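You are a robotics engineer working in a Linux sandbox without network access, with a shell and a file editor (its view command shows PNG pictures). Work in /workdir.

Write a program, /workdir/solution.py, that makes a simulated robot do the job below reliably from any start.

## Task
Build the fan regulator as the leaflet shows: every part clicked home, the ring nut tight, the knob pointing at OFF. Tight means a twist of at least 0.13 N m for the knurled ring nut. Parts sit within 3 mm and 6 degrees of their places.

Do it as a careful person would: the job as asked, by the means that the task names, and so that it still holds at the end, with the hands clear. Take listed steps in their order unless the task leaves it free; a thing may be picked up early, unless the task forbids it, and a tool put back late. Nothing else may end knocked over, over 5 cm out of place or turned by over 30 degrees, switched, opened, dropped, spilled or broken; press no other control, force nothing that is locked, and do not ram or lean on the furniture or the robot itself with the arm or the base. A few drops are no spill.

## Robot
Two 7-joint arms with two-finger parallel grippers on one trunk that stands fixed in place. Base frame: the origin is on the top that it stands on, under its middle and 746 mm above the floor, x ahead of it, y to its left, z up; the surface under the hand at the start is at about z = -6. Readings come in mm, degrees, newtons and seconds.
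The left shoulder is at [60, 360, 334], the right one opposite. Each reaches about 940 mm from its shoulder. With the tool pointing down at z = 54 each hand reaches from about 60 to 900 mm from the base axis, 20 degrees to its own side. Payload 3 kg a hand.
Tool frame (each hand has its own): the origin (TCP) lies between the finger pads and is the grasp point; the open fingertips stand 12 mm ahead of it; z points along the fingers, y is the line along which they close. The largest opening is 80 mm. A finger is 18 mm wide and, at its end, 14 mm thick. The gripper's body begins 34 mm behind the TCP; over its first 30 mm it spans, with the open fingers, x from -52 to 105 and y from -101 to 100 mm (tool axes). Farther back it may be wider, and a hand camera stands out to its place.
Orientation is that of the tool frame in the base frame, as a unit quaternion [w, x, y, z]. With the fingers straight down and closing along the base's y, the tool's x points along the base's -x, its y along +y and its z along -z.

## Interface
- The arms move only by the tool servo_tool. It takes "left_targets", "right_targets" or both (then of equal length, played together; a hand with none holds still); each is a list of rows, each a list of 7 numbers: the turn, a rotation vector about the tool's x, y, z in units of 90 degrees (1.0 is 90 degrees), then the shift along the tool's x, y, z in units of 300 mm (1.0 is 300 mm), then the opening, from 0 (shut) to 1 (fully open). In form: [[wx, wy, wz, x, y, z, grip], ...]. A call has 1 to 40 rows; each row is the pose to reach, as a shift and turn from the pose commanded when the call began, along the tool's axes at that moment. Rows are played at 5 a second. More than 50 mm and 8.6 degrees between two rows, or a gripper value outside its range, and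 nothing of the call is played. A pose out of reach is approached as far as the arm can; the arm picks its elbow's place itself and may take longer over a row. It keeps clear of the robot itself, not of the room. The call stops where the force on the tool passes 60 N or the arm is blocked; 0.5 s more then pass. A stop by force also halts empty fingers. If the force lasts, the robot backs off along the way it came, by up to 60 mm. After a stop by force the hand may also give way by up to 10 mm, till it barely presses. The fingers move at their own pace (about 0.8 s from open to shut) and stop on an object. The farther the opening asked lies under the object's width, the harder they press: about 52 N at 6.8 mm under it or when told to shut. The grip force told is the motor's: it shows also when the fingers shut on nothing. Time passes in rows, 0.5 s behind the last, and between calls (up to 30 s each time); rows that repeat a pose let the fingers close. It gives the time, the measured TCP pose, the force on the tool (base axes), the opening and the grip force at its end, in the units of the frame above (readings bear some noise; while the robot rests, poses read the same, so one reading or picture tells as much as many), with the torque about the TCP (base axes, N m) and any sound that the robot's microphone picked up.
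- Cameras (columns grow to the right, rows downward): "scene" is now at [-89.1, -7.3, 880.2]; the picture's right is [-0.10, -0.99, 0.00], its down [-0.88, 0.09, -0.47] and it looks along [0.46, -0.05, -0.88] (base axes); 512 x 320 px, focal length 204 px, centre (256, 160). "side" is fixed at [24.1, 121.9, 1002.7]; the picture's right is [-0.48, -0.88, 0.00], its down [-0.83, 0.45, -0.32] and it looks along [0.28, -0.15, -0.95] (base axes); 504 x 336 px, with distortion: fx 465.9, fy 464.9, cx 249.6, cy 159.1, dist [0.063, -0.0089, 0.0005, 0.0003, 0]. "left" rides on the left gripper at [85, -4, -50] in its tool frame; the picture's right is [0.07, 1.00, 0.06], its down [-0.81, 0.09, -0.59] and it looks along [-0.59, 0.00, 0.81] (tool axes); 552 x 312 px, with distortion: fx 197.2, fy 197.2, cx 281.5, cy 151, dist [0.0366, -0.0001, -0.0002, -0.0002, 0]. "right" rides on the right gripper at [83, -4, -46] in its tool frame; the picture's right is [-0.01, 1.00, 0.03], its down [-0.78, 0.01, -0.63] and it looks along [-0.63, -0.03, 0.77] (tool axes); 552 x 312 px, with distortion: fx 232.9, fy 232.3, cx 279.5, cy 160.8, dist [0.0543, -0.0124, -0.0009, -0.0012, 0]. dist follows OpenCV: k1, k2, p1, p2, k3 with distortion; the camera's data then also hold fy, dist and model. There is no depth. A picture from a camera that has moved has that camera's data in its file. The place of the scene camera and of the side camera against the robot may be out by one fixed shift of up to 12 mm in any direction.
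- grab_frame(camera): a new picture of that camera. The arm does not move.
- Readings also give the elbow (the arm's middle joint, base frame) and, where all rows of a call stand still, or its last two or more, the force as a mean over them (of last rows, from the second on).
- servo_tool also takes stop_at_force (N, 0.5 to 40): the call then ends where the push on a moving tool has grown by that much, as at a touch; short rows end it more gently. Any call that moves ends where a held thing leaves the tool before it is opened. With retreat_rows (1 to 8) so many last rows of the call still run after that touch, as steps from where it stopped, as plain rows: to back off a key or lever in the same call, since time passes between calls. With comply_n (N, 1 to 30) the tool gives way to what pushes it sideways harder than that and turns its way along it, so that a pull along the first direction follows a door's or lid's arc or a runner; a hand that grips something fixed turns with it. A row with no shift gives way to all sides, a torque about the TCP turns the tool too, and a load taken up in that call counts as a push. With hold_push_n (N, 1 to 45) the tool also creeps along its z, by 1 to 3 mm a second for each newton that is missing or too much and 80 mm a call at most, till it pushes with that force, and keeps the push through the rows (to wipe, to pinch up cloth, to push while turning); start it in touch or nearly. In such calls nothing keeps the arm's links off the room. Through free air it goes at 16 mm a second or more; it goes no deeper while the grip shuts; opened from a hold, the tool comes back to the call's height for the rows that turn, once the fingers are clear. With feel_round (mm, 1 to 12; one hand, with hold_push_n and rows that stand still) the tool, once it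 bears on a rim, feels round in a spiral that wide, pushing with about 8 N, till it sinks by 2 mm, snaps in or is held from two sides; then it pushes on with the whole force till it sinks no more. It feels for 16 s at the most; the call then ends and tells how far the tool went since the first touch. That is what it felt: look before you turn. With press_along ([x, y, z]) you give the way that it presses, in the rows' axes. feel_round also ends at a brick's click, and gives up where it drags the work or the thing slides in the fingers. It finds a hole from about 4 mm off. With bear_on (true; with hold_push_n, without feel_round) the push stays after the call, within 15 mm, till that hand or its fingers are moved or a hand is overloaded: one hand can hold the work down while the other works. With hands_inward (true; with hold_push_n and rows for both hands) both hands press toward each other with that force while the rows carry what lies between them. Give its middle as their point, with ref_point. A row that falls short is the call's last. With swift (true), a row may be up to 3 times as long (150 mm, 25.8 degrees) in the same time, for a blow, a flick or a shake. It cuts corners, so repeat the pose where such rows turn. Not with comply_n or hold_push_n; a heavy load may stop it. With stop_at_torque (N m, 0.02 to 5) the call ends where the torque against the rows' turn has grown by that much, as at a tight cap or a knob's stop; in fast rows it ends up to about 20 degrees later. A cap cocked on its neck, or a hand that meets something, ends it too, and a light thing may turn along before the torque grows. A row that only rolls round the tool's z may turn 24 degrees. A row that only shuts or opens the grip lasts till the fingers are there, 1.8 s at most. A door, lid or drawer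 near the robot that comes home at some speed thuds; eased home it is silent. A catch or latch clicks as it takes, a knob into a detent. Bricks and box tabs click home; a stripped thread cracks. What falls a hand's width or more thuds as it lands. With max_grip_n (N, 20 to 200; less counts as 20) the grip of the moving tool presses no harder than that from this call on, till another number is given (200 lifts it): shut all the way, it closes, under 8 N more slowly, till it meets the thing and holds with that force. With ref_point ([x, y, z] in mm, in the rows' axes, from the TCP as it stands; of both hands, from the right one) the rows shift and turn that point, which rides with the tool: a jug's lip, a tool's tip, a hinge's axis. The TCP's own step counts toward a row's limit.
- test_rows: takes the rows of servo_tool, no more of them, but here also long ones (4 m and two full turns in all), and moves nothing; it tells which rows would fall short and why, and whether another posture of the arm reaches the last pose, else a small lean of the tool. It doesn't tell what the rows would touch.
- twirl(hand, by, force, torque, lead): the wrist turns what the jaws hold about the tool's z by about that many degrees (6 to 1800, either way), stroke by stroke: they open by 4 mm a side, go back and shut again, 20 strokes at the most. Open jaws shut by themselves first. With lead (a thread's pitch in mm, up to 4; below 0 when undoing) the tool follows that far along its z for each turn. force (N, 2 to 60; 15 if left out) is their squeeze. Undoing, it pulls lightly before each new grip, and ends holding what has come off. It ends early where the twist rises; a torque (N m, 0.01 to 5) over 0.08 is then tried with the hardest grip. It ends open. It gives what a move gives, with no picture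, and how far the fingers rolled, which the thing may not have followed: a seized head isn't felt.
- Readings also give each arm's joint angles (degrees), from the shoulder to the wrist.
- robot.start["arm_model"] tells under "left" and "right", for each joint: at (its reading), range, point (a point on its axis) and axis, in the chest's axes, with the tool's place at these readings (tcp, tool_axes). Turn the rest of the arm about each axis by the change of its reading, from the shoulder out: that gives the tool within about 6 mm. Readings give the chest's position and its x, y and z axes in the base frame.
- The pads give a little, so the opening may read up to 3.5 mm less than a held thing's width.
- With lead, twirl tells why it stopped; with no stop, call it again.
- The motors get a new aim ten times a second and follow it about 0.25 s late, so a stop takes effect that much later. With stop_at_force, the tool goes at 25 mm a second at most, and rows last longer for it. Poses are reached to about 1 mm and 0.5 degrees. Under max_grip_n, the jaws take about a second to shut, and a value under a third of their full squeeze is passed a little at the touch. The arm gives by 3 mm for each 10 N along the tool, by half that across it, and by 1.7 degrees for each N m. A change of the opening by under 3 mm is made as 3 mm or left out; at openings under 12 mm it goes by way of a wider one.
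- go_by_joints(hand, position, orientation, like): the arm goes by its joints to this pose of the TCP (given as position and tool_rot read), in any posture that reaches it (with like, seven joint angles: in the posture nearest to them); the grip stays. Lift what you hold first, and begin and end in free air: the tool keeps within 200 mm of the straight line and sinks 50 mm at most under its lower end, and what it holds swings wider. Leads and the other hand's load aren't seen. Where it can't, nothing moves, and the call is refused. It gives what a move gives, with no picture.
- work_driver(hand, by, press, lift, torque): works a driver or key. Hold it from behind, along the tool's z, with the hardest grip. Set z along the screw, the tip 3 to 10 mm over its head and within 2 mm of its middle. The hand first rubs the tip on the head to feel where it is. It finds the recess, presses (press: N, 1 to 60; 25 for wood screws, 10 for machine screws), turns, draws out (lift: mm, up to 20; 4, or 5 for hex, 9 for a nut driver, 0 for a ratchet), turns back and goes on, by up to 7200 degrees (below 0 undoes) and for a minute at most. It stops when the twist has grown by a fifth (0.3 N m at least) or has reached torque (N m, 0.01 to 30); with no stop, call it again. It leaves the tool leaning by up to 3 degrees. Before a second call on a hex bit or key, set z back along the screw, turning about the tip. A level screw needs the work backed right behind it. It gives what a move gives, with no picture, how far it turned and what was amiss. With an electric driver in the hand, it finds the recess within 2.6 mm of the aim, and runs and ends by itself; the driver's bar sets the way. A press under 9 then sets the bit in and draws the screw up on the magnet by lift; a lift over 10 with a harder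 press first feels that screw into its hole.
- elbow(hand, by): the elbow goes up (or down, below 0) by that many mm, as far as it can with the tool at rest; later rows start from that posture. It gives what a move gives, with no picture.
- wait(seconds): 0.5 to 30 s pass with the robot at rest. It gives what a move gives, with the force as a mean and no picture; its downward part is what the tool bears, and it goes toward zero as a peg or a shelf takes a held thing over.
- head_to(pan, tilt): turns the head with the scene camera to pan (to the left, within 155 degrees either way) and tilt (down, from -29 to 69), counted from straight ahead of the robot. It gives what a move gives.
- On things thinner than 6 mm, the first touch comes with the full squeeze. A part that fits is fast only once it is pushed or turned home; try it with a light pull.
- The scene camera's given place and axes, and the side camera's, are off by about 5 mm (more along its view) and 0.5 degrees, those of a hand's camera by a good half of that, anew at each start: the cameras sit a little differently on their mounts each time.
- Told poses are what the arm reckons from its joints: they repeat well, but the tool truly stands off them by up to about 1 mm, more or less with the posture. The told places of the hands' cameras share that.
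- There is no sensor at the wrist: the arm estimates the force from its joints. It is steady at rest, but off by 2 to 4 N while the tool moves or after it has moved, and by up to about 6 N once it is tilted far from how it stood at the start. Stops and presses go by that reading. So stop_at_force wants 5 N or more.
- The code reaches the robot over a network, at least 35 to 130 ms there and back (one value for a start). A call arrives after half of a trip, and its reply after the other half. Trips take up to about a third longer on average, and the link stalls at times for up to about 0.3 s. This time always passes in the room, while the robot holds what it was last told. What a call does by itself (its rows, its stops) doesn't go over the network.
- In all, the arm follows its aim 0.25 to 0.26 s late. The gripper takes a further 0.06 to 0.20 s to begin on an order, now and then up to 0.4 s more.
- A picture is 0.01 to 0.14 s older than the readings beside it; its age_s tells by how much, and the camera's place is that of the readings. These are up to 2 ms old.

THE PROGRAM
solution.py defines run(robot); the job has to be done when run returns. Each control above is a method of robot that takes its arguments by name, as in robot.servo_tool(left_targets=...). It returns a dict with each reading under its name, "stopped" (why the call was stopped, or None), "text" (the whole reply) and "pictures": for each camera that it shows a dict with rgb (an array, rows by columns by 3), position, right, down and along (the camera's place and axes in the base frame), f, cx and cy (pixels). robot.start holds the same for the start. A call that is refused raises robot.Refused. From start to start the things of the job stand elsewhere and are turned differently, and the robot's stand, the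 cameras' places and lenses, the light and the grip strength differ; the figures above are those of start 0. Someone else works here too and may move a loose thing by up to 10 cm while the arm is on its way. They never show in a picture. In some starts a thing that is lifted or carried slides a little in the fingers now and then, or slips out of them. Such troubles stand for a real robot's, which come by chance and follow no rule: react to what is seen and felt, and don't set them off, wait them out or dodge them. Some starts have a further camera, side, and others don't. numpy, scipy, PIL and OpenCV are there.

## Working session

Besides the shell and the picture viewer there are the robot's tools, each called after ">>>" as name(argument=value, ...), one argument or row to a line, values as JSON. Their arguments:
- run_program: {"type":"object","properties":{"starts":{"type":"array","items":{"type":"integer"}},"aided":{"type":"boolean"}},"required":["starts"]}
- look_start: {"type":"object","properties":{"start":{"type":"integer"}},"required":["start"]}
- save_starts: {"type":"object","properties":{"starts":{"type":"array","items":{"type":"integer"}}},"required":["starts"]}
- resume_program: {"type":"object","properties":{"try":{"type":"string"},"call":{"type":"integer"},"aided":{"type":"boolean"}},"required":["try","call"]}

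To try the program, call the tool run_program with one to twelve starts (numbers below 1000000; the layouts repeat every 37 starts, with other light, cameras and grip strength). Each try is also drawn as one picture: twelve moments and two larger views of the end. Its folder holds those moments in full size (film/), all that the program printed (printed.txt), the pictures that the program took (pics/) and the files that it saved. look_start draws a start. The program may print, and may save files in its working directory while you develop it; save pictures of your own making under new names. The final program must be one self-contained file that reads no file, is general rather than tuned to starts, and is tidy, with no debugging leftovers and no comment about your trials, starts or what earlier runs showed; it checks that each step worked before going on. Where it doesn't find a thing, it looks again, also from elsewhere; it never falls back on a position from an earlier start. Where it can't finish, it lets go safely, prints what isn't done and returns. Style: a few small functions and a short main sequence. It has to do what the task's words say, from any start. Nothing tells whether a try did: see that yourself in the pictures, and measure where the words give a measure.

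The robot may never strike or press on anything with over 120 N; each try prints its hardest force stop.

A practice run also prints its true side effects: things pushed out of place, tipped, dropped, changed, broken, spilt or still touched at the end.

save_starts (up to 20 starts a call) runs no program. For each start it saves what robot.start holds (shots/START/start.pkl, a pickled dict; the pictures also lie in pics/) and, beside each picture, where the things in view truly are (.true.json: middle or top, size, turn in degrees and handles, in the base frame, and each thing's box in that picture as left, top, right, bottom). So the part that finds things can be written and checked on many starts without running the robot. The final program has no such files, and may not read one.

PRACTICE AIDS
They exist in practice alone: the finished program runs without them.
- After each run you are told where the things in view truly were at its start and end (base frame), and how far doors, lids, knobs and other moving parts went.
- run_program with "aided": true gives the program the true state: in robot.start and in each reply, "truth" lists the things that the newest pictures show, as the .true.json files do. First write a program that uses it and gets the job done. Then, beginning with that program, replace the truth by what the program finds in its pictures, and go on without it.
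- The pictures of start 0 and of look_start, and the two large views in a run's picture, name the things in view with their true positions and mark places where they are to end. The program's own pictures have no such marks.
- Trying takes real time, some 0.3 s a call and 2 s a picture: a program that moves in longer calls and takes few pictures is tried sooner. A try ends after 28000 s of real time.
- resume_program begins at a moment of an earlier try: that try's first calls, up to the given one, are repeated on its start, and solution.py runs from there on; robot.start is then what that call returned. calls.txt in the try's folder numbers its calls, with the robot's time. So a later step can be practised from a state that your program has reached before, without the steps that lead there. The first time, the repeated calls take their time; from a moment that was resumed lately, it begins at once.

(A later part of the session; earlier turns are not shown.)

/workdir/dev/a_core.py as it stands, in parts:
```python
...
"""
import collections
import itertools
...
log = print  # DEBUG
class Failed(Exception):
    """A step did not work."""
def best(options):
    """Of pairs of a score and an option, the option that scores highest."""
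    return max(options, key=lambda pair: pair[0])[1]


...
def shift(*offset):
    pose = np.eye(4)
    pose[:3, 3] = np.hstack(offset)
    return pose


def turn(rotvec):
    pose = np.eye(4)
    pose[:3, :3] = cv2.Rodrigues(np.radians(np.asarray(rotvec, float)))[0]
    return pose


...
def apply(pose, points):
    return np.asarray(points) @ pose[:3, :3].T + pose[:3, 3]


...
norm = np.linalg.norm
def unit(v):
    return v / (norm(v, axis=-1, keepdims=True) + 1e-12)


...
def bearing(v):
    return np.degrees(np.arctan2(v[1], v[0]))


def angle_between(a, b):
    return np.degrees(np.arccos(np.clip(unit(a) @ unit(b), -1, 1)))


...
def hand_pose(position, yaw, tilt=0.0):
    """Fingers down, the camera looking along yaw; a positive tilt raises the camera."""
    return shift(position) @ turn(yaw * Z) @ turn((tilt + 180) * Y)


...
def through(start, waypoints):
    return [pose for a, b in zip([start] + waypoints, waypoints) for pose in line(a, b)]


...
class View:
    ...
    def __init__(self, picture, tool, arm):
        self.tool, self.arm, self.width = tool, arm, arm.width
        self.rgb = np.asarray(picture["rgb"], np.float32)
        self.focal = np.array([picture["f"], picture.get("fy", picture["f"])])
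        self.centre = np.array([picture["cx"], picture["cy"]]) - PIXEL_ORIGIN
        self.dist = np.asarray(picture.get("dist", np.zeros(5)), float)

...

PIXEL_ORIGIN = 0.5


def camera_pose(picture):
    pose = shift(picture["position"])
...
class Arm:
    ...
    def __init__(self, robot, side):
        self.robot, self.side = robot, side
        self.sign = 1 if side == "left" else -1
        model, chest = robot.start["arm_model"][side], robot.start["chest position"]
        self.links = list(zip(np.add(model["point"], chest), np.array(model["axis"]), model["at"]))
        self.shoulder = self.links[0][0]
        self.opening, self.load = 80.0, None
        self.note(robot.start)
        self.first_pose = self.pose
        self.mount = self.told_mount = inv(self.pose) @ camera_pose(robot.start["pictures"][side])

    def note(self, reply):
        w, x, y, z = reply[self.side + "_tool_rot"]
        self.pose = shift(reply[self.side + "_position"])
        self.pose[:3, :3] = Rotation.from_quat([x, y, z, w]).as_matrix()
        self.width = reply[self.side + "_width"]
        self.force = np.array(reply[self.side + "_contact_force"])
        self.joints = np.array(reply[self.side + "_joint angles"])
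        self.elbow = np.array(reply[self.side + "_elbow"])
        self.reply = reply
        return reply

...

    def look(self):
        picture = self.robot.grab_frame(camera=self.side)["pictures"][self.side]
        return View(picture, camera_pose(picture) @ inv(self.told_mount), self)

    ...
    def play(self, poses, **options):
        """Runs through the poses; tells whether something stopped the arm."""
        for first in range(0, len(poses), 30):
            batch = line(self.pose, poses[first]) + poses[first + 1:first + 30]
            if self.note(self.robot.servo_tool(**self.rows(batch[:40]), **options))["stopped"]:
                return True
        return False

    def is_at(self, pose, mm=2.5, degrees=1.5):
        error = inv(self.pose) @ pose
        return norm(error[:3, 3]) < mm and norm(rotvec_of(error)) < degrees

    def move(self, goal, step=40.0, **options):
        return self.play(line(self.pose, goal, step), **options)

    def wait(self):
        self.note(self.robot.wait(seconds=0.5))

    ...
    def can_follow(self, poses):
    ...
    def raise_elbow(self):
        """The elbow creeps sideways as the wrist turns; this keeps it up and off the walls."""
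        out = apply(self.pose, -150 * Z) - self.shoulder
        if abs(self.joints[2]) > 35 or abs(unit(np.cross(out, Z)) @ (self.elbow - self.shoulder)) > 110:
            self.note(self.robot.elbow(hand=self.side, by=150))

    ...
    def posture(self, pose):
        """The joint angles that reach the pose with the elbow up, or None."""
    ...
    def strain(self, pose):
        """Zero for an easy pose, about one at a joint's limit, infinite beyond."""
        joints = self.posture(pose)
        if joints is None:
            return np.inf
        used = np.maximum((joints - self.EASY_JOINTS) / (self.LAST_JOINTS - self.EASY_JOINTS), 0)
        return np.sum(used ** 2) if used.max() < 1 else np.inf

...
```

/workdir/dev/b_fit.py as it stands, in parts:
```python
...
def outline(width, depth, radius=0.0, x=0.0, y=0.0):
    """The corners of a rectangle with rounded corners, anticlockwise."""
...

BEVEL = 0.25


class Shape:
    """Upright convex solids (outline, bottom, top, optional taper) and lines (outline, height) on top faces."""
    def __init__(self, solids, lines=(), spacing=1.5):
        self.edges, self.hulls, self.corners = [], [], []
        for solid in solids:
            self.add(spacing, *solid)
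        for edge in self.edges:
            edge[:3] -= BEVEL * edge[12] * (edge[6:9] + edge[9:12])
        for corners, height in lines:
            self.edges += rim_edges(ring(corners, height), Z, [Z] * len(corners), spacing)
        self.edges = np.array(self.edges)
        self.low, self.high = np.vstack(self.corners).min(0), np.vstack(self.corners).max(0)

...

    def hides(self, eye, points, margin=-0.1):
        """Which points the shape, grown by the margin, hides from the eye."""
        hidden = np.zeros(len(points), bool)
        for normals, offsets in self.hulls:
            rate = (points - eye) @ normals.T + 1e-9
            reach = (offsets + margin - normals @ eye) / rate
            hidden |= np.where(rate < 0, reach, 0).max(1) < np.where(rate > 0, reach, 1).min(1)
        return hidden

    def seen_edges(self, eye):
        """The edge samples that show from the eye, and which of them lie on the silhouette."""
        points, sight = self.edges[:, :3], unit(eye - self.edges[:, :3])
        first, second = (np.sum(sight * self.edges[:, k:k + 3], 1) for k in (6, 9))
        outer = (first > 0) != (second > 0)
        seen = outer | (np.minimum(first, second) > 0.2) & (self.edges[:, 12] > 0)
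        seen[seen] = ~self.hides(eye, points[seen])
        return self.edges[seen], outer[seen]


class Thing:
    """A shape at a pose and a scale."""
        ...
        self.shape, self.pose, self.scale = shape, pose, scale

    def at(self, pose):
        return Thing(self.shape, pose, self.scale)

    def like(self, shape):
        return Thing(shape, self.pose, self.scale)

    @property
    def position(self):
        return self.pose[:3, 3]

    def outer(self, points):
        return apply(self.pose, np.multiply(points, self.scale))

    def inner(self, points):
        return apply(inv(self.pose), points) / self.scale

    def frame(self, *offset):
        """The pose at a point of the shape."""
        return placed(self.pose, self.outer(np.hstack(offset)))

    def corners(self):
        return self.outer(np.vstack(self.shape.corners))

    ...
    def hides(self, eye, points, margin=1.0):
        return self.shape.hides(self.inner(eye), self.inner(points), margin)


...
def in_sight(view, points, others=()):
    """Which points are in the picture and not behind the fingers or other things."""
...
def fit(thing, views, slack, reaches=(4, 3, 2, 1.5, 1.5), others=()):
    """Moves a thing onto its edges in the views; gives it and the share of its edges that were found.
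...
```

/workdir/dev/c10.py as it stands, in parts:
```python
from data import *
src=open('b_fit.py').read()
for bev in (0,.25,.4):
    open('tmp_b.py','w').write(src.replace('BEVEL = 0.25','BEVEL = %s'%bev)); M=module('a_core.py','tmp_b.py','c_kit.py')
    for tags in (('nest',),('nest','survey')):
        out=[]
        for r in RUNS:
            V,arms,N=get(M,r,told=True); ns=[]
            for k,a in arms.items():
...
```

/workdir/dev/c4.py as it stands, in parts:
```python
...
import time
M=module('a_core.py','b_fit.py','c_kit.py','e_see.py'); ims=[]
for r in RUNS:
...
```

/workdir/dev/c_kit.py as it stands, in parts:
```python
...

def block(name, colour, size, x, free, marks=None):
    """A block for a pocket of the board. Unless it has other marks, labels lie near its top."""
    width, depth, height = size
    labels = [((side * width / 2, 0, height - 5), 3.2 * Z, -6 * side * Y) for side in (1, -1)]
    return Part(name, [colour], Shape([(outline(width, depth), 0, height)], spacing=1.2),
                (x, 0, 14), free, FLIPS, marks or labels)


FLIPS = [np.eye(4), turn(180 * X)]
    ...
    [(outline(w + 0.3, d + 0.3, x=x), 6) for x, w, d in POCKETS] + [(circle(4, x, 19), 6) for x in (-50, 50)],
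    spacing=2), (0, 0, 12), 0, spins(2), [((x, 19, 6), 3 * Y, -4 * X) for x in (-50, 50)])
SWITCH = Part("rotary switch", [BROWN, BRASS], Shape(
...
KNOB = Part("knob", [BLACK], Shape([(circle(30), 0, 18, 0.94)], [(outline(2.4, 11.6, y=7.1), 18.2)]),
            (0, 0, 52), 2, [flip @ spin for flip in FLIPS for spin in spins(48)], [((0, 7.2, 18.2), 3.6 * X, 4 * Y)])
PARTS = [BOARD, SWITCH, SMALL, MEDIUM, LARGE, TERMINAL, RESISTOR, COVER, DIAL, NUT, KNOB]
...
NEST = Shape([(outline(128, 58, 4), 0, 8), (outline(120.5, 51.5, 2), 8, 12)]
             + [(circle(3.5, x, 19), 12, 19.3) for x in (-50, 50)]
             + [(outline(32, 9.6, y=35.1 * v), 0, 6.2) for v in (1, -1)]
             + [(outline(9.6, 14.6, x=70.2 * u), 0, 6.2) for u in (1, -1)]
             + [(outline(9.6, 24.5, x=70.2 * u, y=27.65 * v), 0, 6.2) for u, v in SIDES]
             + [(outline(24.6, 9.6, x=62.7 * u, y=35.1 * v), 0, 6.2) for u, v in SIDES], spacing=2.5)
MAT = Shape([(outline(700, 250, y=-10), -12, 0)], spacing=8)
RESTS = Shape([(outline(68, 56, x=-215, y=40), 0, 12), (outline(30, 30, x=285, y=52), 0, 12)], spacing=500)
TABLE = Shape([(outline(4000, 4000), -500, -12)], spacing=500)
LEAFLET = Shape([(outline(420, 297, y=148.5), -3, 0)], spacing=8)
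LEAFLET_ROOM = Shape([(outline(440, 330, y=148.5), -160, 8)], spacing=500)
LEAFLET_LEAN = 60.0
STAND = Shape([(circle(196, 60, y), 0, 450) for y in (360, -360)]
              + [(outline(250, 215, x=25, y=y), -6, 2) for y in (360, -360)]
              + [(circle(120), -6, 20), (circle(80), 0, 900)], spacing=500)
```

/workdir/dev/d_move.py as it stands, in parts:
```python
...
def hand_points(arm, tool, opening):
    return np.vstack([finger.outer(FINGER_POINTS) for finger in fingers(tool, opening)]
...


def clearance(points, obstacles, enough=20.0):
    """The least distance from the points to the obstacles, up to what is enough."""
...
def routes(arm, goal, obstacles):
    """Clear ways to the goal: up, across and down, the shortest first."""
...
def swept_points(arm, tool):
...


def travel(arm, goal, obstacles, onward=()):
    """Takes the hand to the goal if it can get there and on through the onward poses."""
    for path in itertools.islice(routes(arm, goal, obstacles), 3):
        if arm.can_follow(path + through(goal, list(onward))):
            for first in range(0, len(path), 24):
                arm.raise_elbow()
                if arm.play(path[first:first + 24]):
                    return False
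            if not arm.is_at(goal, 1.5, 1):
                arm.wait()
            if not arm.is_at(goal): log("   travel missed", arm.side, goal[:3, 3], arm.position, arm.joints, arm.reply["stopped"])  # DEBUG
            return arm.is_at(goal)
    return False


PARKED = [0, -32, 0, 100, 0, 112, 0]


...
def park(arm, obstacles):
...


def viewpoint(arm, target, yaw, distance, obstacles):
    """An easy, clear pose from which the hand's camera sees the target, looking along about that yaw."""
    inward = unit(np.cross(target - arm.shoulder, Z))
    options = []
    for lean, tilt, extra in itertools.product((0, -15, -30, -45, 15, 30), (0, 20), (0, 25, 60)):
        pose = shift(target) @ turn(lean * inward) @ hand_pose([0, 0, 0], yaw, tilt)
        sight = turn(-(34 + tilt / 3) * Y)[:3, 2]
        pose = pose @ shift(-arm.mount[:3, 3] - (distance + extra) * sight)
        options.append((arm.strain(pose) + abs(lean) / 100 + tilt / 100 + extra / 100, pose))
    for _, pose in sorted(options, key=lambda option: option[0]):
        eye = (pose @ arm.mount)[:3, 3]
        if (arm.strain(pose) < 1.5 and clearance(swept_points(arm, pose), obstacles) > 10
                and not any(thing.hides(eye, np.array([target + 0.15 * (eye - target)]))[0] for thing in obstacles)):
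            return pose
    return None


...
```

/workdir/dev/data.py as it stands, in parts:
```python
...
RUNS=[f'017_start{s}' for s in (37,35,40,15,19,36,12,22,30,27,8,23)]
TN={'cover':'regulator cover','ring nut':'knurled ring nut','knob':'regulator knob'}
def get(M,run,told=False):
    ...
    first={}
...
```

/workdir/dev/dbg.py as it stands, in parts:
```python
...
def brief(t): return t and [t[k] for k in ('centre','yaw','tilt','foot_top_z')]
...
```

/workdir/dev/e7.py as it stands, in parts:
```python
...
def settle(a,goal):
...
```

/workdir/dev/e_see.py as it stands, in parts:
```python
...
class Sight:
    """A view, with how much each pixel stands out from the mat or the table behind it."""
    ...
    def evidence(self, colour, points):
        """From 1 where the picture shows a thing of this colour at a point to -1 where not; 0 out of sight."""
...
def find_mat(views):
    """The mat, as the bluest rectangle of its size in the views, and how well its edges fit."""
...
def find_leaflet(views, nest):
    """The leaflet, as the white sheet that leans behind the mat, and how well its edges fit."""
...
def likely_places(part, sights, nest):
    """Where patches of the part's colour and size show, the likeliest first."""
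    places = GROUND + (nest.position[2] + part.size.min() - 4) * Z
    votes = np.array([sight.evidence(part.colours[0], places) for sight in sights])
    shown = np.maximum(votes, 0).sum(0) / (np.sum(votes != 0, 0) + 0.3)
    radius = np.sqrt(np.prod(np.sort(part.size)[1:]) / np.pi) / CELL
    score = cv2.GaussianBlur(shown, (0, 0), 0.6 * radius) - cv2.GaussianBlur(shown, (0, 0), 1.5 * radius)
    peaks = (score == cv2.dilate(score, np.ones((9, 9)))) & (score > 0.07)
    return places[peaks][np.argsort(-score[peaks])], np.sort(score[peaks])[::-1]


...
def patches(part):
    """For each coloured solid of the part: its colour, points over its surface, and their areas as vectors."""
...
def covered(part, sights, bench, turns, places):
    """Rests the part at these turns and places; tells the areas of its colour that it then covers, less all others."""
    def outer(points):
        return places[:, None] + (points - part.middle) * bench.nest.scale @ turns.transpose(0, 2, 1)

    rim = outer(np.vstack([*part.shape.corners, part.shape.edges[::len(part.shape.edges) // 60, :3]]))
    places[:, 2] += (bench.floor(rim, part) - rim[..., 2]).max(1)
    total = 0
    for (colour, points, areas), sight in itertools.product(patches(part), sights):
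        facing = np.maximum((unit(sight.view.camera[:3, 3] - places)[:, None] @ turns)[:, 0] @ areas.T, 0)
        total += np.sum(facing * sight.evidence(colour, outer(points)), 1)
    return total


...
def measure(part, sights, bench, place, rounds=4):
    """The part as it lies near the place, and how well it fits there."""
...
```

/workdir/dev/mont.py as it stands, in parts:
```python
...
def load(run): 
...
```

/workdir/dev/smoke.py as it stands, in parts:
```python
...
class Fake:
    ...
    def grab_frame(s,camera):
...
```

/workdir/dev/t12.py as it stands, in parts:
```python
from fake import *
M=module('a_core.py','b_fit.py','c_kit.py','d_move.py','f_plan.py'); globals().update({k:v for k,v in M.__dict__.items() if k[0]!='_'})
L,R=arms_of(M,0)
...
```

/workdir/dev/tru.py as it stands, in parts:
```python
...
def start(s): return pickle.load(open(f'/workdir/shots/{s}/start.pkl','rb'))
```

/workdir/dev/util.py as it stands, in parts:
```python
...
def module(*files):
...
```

```bash
cd /workdir/dev; python - <<'E'
s=open('b_fit.py').read()
s=s.replace('def hides(self, eye, points, margin=-0.1):','def hides(self, eye, points, margin):').replace('~self.hides(eye, points[seen])','~self.hides(eye, points[seen], -0.1 - BEVEL)')
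open('b_fit.py','w').write(s)
E
python c10.py
```

```text
0 ('nest',) q 0.634 scale -0.0061 z 0.31 arm diff mean [-0.14 -0.02  0.06] sd [0.39 0.4  0.48] [-0.11 -0.43 -0.15 -0.33  0.31 -0.37  0.3   1.32 -0.41  0.53 -0.02  0.05]
0 ('nest', 'survey') q 0.636 scale -0.0024 z 0.26 arm diff mean [-0.14  0.04  0.07] sd [0.4 0.4 0.5] [-0.08 -0.5   0.18 -0.36  0.34 -0.49  0.34  1.35 -0.42  0.34  0.13  0.07]
0.25 ('nest',) q 0.589 scale -0.0080 z 0.57 arm diff mean [-0.16 -0.03 -0.01] sd [0.41 0.38 0.53] [-0.25 -0.75 -0.12 -0.06  0.38 -0.57  0.37  1.08 -0.73  0.67 -0.04 -0.12]
0.25 ('nest', 'survey') q 0.589 scale -0.0017 z 0.53 arm diff mean [-0.17  0.07  0.03] sd [0.42 0.37 0.5 ] [-0.26 -0.68  0.26 -0.07  0.28 -0.58  0.41  1.   -0.7   0.52  0.18 -0.05]
0.4 ('nest',) q 0.552 scale -0.0069 z 0.74 arm diff mean [-0.17 -0.05  0.04] sd [0.44 0.37 0.54] [-0.25 -0.67  0.12  0.13  0.37 -0.65  0.61  0.79 -0.85  0.84  0.07 -0.05]
0.4 ('nest', 'survey') q 0.556 scale -0.0013 z 0.77 arm diff mean [-0.2   0.06  0.05] sd [0.44 0.37 0.51] [-0.44 -0.53  0.35  0.23  0.09 -0.63  0.63  0.68 -0.85  0.59  0.29  0.17]
```

```bash
cd /workdir/dev; rm -f tmp_b.py; mkdir -p old; cp a_core.py b_fit.py c_kit.py d_move.py e_see.py f_plan.py old/; mv e[1-9].py t[0-9]*.py old/; python - <<'E'
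s=open('b_fit.py').read()
s=s.replace('''        for edge in self.edges:
            edge[:3] -= BEVEL * edge[12] * (edge[6:9] + edge[9:12])
''','').replace('BEVEL = 0.25\n\n\n','').replace('-0.1 - BEVEL','-0.1')
open('b_fit.py','w').write(s)

s=open('a_core.py').read()
s=s.replace(' - PIXEL_ORIGIN',' - 0.5').replace('PIXEL_ORIGIN = 0.5\n\n\n','')
s=s.replace('self.opening, self.load = 80.0, None','self.opening, self.load, self.heard = 80.0, None, ""')
s=s.replace('''        self.reply = reply
''','''        self.heard += str(reply.get("heard") or "")
        self.reply = reply  # DEBUG
''')
s=s.replace('''    def wait(self):''','''    def settle(self, goal):
        """Takes out what is left of the way to the goal."""
        for _ in range(4):
            if not self.is_at(goal, 0.6, 0.5):
                self.move(goal)

    def wait(self):''')
s=s.replace('''    def look(self):
        picture = self.robot.grab_frame(camera=self.side)["pictures"][self.side]
''','''    @property
    def clicked(self):
        return self.heard.rfind("snap") > self.heard.rfind("pop")

    def look(self):
        reply = self.robot.grab_frame(camera=self.side)
        self.heard += str(reply.get("heard") or "")
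        picture = reply["pictures"][self.side]
''')
open('a_core.py','w').write(s)

s=open('c_kit.py').read()
s=s.replace('''RESTS = Shape([(outline(68, 56, x=-215, y=40), 0, 12), (outline(30, 30, x=285, y=52), 0, 12)], spacing=500)''','''RESTS = Shape([(outline(8, 56, x=x, y=40), 0, 12) for x in (-245, -185)]
              + [(outline(30, 30, x=285, y=52), 0, 12)], spacing=500)''')
s=s.replace('LEAFLET = Shape','HEADROOM = Shape([(outline(4000, 4000), -500, 45)], spacing=500)\nLEAFLET = Shape')
s=s.replace('(outline(440, 330, y=148.5), -160, 8)','(outline(430, 320, y=148.5), -160, 3)')
s=s.replace('def block(name, colour, size, x, free, marks=None):','def block(name, colour, size, x, marks=None):').replace('(x, 0, 14), free, FLIPS','(x, 0, 14), 7.5, FLIPS')
for k in (', 6.5',', 5.5'): s=s.replace(k+')',')').replace('50'+k+',','50,')
s=s.replace('(0, 0, 12), 0, spins','(0, 0, 12), 0.6, spins').replace('(0, 0, 52), 2,','(0, 0, 52.7), 2,')
open('c_kit.py','w').write(s)

s=open('d_move.py').read()
a=s.index('def travel'); b=s.index('PARKED = ')
s=s[:a]+'''def travel(arm, goal, obstacles, onward=()):
    """Takes the hand to the goal if it can get there and on through the onward poses."""
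    for path in itertools.islice(routes(arm, goal, obstacles), 3):
        if arm.can_follow(path + through(goal, list(onward))):
            for first in range(0, len(path), 24):
                arm.raise_elbow()
                if arm.play(path[first:first + 24]):
                    raise Failed("the arm was stopped on its way")
            if arm.is_at(goal, 15, 8) and not arm.is_at(goal, 1.5, 1):
                arm.wait()
                arm.settle(goal)
            if not arm.is_at(goal, 5, 3): log("   travel missed", arm.side, goal[:3, 3], arm.position, arm.joints, arm.reply["stopped"])  # DEBUG
            return arm.is_at(goal, 5, 3)
    return False


'''+s[b:s.index('def viewpoint')]+'''def viewpoints(arm, target, ceiling):
    """Poses above the ceiling from which the hand's camera sees the target: cost, pose, line of sight, wrist angle."""
    inward = unit(np.cross(target - arm.shoulder, Z))
    points = hand_points(arm, np.eye(4), 80)
    for yaw, lean, tilt in itertools.product(range(0, 360, 30), (0, -20, -40, 20), (0, 25)):
        pose = shift(target) @ turn(lean * inward) @ hand_pose([0, 0, 0], yaw, tilt) @ shift(-arm.mount[:3, 3])
        sight = (pose @ turn(-(34 + tilt / 3) * Y))[:3, 2]
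        distance = max((apply(pose, points)[:, 2].min() - ceiling) / sight[2], 135)
        pose = shift(-distance * sight) @ pose
        if distance < 240 and sight[2] < -0.55 and arm.strain(pose) < 1.5:
            yield arm.strain(pose) + (abs(lean) + tilt + distance) / 100, pose, sight, arm.posture(pose)[6]


def look_around(bench, arm, target, count=3):
    """Pictures of the target from different sides."""
    obstacles, views, taken = bench.obstacles(), [], []
    tall = [thing for thing in obstacles if thing.distance(target) > 8]
    options = [option for option in viewpoints(arm, target, bench.ceiling(target))
               if not any(thing.hides(target - 150 * option[2], np.array([target]), 5)[0] for thing in tall)]

    def cost(option):
        likeness = sum(max(1 - angle_between(option[2], sight) / 50, 0) for sight in taken)
        return option[0] + 2.5 * likeness + abs(option[3] - arm.joints[6]) / 600

    for _ in range(min(len(options), 25)):
        options.sort(key=cost)
        _, pose, sight, _ = options.pop(0)
        if clearance(swept_points(arm, pose), obstacles) > 10 and bench.go(arm, pose):
            views.append(arm.look())
            taken.append(sight)
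        if len(views) == count:
            break
    return views
'''
open('d_move.py','w').write(s)

s=open('e_see.py').read()
s=s.replace('bench.floor(rim, part)','bench.floor(rim)').replace('len(part.shape.edges) // 60','len(part.shape.edges) // (50 if part.small else 150)')
s+='''

def agreement(part, thing, sights, others=()):
    """From 1 where the pictures show the part's colour all over it to -1 where they show none of it."""
    _, points, _ = next(patches(part))
    points = thing.outer(0.8 * points + 0.2 * part.middle)
    votes = np.array([sight.evidence(part.colours[0], points) * in_sight(sight.view, points, others) for sight in sights])
    return votes.sum() / max(np.count_nonzero(votes), len(points) / 2)


def search(part, sights, bench, refused=()):
    """The likeliest of the things that look like the part in the pictures, or None."""
    options, others = [(0.1, None)], [thing for other, thing in bench.loose.items() if other is not part] + bench.built()
    places = [place for place in likely_places(part, sights, bench.nest)
              if all(thing.distance(place) > 1 for thing in others) and all(norm(place - bad) > 20 for bad in refused)]
    for place in places[:5]:
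        thing, quality = measure(part, sights, bench, place, rounds=2)
        if thing:
            options.append((quality * agreement(part, thing, sights, bench.screens(part)), thing))
    search.debug = options  # DEBUG
    return best(options)
'''
s=s.replace('''    peaks = (score == cv2.dilate(score, np.ones((9, 9)))) & (score > 0.07)
    return places[peaks][np.argsort(-score[peaks])], np.sort(score[peaks])[::-1]''','''    peaks = (score == cv2.dilate(score, np.ones((9, 9)))) & (score > 0.12)
    return places[peaks][np.argsort(-score[peaks])]''')
open('e_see.py','w').write(s)
E
cat > g_bench.py <<'E'


# ---------------------------------------------------------------- the bench

class Bench:
    """What is known of the things on the table. One arm works at a time, by its own measure of the nest."""

    def __init__(self, robot):
        self.arms = [Arm(robot, "right"), Arm(robot, "left")]
        self.active, self.leaflet, self.stand = self.arms[0], None, Thing(STAND, np.eye(4))
        self.nests, self.loose, self.fitted, self.unknown = {}, {}, [], []

    @property
    def nest(self):
        return self.nests[self.active]

    def seated(self, part):
        return Thing(part.shape, self.nest.frame(part.seat), self.nest.scale)

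    def built(self):
        return [self.nest] + [self.seated(part) for part in self.fitted]

    def screens(self, part=None):
        """The things that may hide a part."""
        return [self.nest.like(MAT), *self.built(), *(thing for other, thing in self.loose.items() if other is not part)]

    def surroundings(self):
        return [self.nest.like(TABLE), self.nest.like(RESTS), self.stand, self.leaflet.like(LEAFLET_ROOM), *self.unknown]

    def obstacles(self, without=None):
        return self.surroundings() + self.screens(without)

    def floor(self, points):
        """The height of the table, the mat or what is built on it, under each point."""
        heights = height_map(tuple(self.fitted))
        cells = np.clip(np.round(self.nest.inner(points)[..., :2] + 400).astype(int), 0, 799)
        return self.nest.position[2] + self.nest.scale * heights[cells[..., 1], cells[..., 0]]

    def ceiling(self, point):
        """The height above which the hand and its load pass over everything near the point."""
        near = self.built() if norm(self.nest.inner(point)[:2]) < 65 else []
        return max(thing.corners()[:, 2].max() for thing in [self.nest.like(HEADROOM), *near]) + 11

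    def above(self, arm, pose):
        return shift((self.ceiling(pose[:3, 3]) - swept_points(arm, pose)[:, 2].min()) * Z) @ pose

    def airspace(self):
        return [self.nest.like(HEADROOM), *self.obstacles()] if self.leaflet else []

    def use(self, arm):
        if arm is not self.active:
            park(self.active, self.airspace())
        self.active = arm

    def go(self, arm, pose, onward=()):
        self.use(arm)
        return travel(arm, pose, self.airspace(), onward)

    def sights(self, views):
        return [Sight(view, self.nests[view.arm], [self.leaflet, self.stand, *self.built()]) for view in views]


@functools.lru_cache(maxsize=1)
def height_map(fitted):
    """Heights over the nest's frame, a cell to the millimetre."""
    solids = [MAT.corners[0] * [0.997, 0.992, 1], *RESTS.corners, *NEST.corners]
    solids += [part.shape.corners[0] + part.seat for part in fitted]
    heights = np.full((800, 800), -12.0)
    for corners in sorted(solids, key=lambda corners: corners[-1, 2]):
        cv2.fillConvexPoly(heights, np.round(corners[:len(corners) // 2, :2] + 400).astype(np.int32), corners[-1, 2])
    return heights


def survey(bench, attempt=0):
    """Pictures of the whole table from both hands; each attempt takes them from other places."""
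    views, offset = [], np.array([(0, 0, 0), (25, 60, 25), (10, -60, 50)][attempt % 3])
    for arm in sorted(bench.arms, key=lambda arm: arm is not bench.active):
        arm.opening = 80
        for x, y, tilt in [(225, 370, 31), (390, 370, 20), (390, 120, 20), (225, 120, 31)]:
            if bench.go(arm, hand_pose(offset + [x, 40 + y * arm.sign, 290], 0, tilt) @ shift(-arm.mount[:3, 3])):
                views.append(arm.look())
    return views


def calibrate(bench, arm, views):
    """Measures the nest, the kit's scale and how the arm's camera truly sits on its hand."""
    bench.use(arm)
    nest, views = bench.nest, [view for view in views if view.arm is arm]
    for side in (1, -1):
        for yaw in (60, -90):
            heading = bearing(nest.position - arm.shoulder) + side * arm.sign * yaw
            if bench.go(arm, hand_pose(nest.position, heading, 35) @ shift(-88 * Z)):
                views.append(arm.look())
        views += look_around(bench, arm, nest.outer(12 * Z), 4)
        arm.mount = arm.told_mount
        found, quality = fit(nest, views, [5, 5, 5, 0, 0, 2, 0.03, 5, 3, 5, 0.4, 0.4, 0.4], (16, 8, 5, 3, 2, 1.5, 1.5))
        log("calibrated", arm.side, len(views), "q%.2f" % quality, found.position, round(found.scale, 3), arm.mount[:3, 3] - arm.told_mount[:3, 3], TRUTH and brief(TRUTH.get("regulator base")))  # DEBUG
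        if quality > 0.42:
            bench.nests[arm] = found
            return
    raise Failed("the regulator's base was not found")


def find_bench(bench):
    """Finds the mat, the leaflet and the nest; gives the pictures of the table."""
    for attempt in range(3):
        views = survey(bench, attempt)
        mat, mat_quality = find_mat(views)
        leaflet, leaflet_quality = find_leaflet(views, mat.like(NEST))
        log("mat q%.2f" % mat_quality, mat.position, "leaflet q%.2f" % leaflet_quality, leaflet.outer([0, 193, 0]), TRUTH and brief(TRUTH.get("fan regulator leaflet")))  # DEBUG
        if min(mat_quality, leaflet_quality) > 0.2:
            bench.nests, bench.leaflet = dict.fromkeys(bench.arms, mat.like(NEST)), leaflet
            for arm in sorted(bench.arms, key=lambda arm: arm is not bench.active):
                calibrate(bench, arm, views)
            bench.leaflet, _ = find_leaflet(views, bench.nest)
            return views
    raise Failed("the kit's mat and leaflet were not found")


def take_stock(bench, views, refused=()):
    """Notes roughly where each loose part lies, the large ones first so that they aren't taken for small ones."""
    sights, bench.loose, bench.unknown = bench.sights(views), {}, []
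    for part in sorted(PARTS, key=lambda part: -part.size.prod()):
        thing = part not in bench.fitted and search(part, sights, bench, [place for p, place in refused if p is part])
        if thing:
            bench.loose[part] = thing
        if part not in bench.fitted: log(" stock", part.name, [round(float(o[0]), 2) for o in search.debug[1:]], versus(part, thing))  # DEBUG
E
sed -i 's/^import collections/import collections\nimport functools/' a_core.py
cat > c11.py <<'E'
from data import *
import time,sys,types
M=module('a_core.py','b_fit.py','c_kit.py','d_move.py','e_see.py','f_plan.py','g_bench.py')
ALL=RUNS+['006_start3','006_start7','006_start13','006_start17']
def bench(r):
    V,arms,N=get(M,r,told=True); B=M.Bench(types.SimpleNamespace(start=TR.start(int(r.split('start')[1])%37)))
    for k,(m,P,s) in pickle.load(open(f'/tmp/cal_{r}.pkl','rb')).items(): arms[k].mount=m; B.nests[arms[k]]=M.Thing(M.NEST,P,s); B.active=arms[k]
    l=V[0].T['fan regulator leaflet']; B.leaflet=M.Thing(M.LEAFLET,M.shift(*l['centre'][:2],l['foot_top_z'][0])@M.turn(l['yaw']*M.Z)@M.shift(0,-96.4,4.7)@M.turn(60*M.X))
    return V,B
if __name__=='__main__':
  for r in ALL[int(sys.argv[1])::2]:
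    V,B=bench(r); vs=[v for v in V if v.tag=='survey']; out=[]; t=time.time()
    L,q=M.find_leaflet(vs,B.nest); out.append('leaf %.2f %.0f'%(q,np.linalg.norm(L.position-B.leaflet.position)))
    def versus(p,th):
        sc=sorted([o[0] for o in M.search.debug[1:]]+[0,0])[::-1]; T=vs[-1].T[TN.get(p.name,p.name)]
        e=np.linalg.norm(th.outer(p.shape.high[2]/2*M.Z)-T['centre']) if th else 999
        out.append('%s %.0f/%.0f%s'%(p.name[:3],sc[0]*100,sc[1]*100,' ERR%.0f'%e if e>3 else ''))
    M.versus=versus; M.log=lambda *a:0
    M.take_stock(B,vs); print(r[9:],*out,'%.0fs'%(time.time()-t),flush=True)
E
export OMP_NUM_THREADS=1; python c11.py 0 > /tmp/o0 & python c11.py 1 > /tmp/o1; wait; cat /tmp/o0 /tmp/o1
```

```text
Traceback (most recent call last):
  File "/workdir/dev/c11.py", line 12, in <module>
    V,B=bench(r); vs=[v for v in V if v.tag=='survey']; out=[]; t=time.time()
        ~~~~~^^^
  File "/workdir/dev/c11.py", line 7, in bench
    for k,(m,P,s) in pickle.load(open(f'/tmp/cal_{r}.pkl','rb')).items(): arms[k].mount=m; B.nests[arms[k]]=M.Thing(M.NEST,P,s); B.active=arms[k]
                                                                                           ~~~~~~~^^^^^^^^^
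TypeError: unhashable type: 'types.SimpleNamespace'
Traceback (most recent call last):
  File "/workdir/dev/c11.py", line 12, in <module>
    V,B=bench(r); vs=[v for v in V if v.tag=='survey']; out=[]; t=time.time()
        ~~~~~^^^
  File "/workdir/dev/c11.py", line 7, in bench
    for k,(m,P,s) in pickle.load(open(f'/tmp/cal_{r}.pkl','rb')).items(): arms[k].mount=m; B.nests[arms[k]]=M.Thing(M.NEST,P,s); B.active=arms[k]
                                                                                           ~~~~~~~^^^^^^^^^
TypeError: unhashable type: 'types.SimpleNamespace'
```

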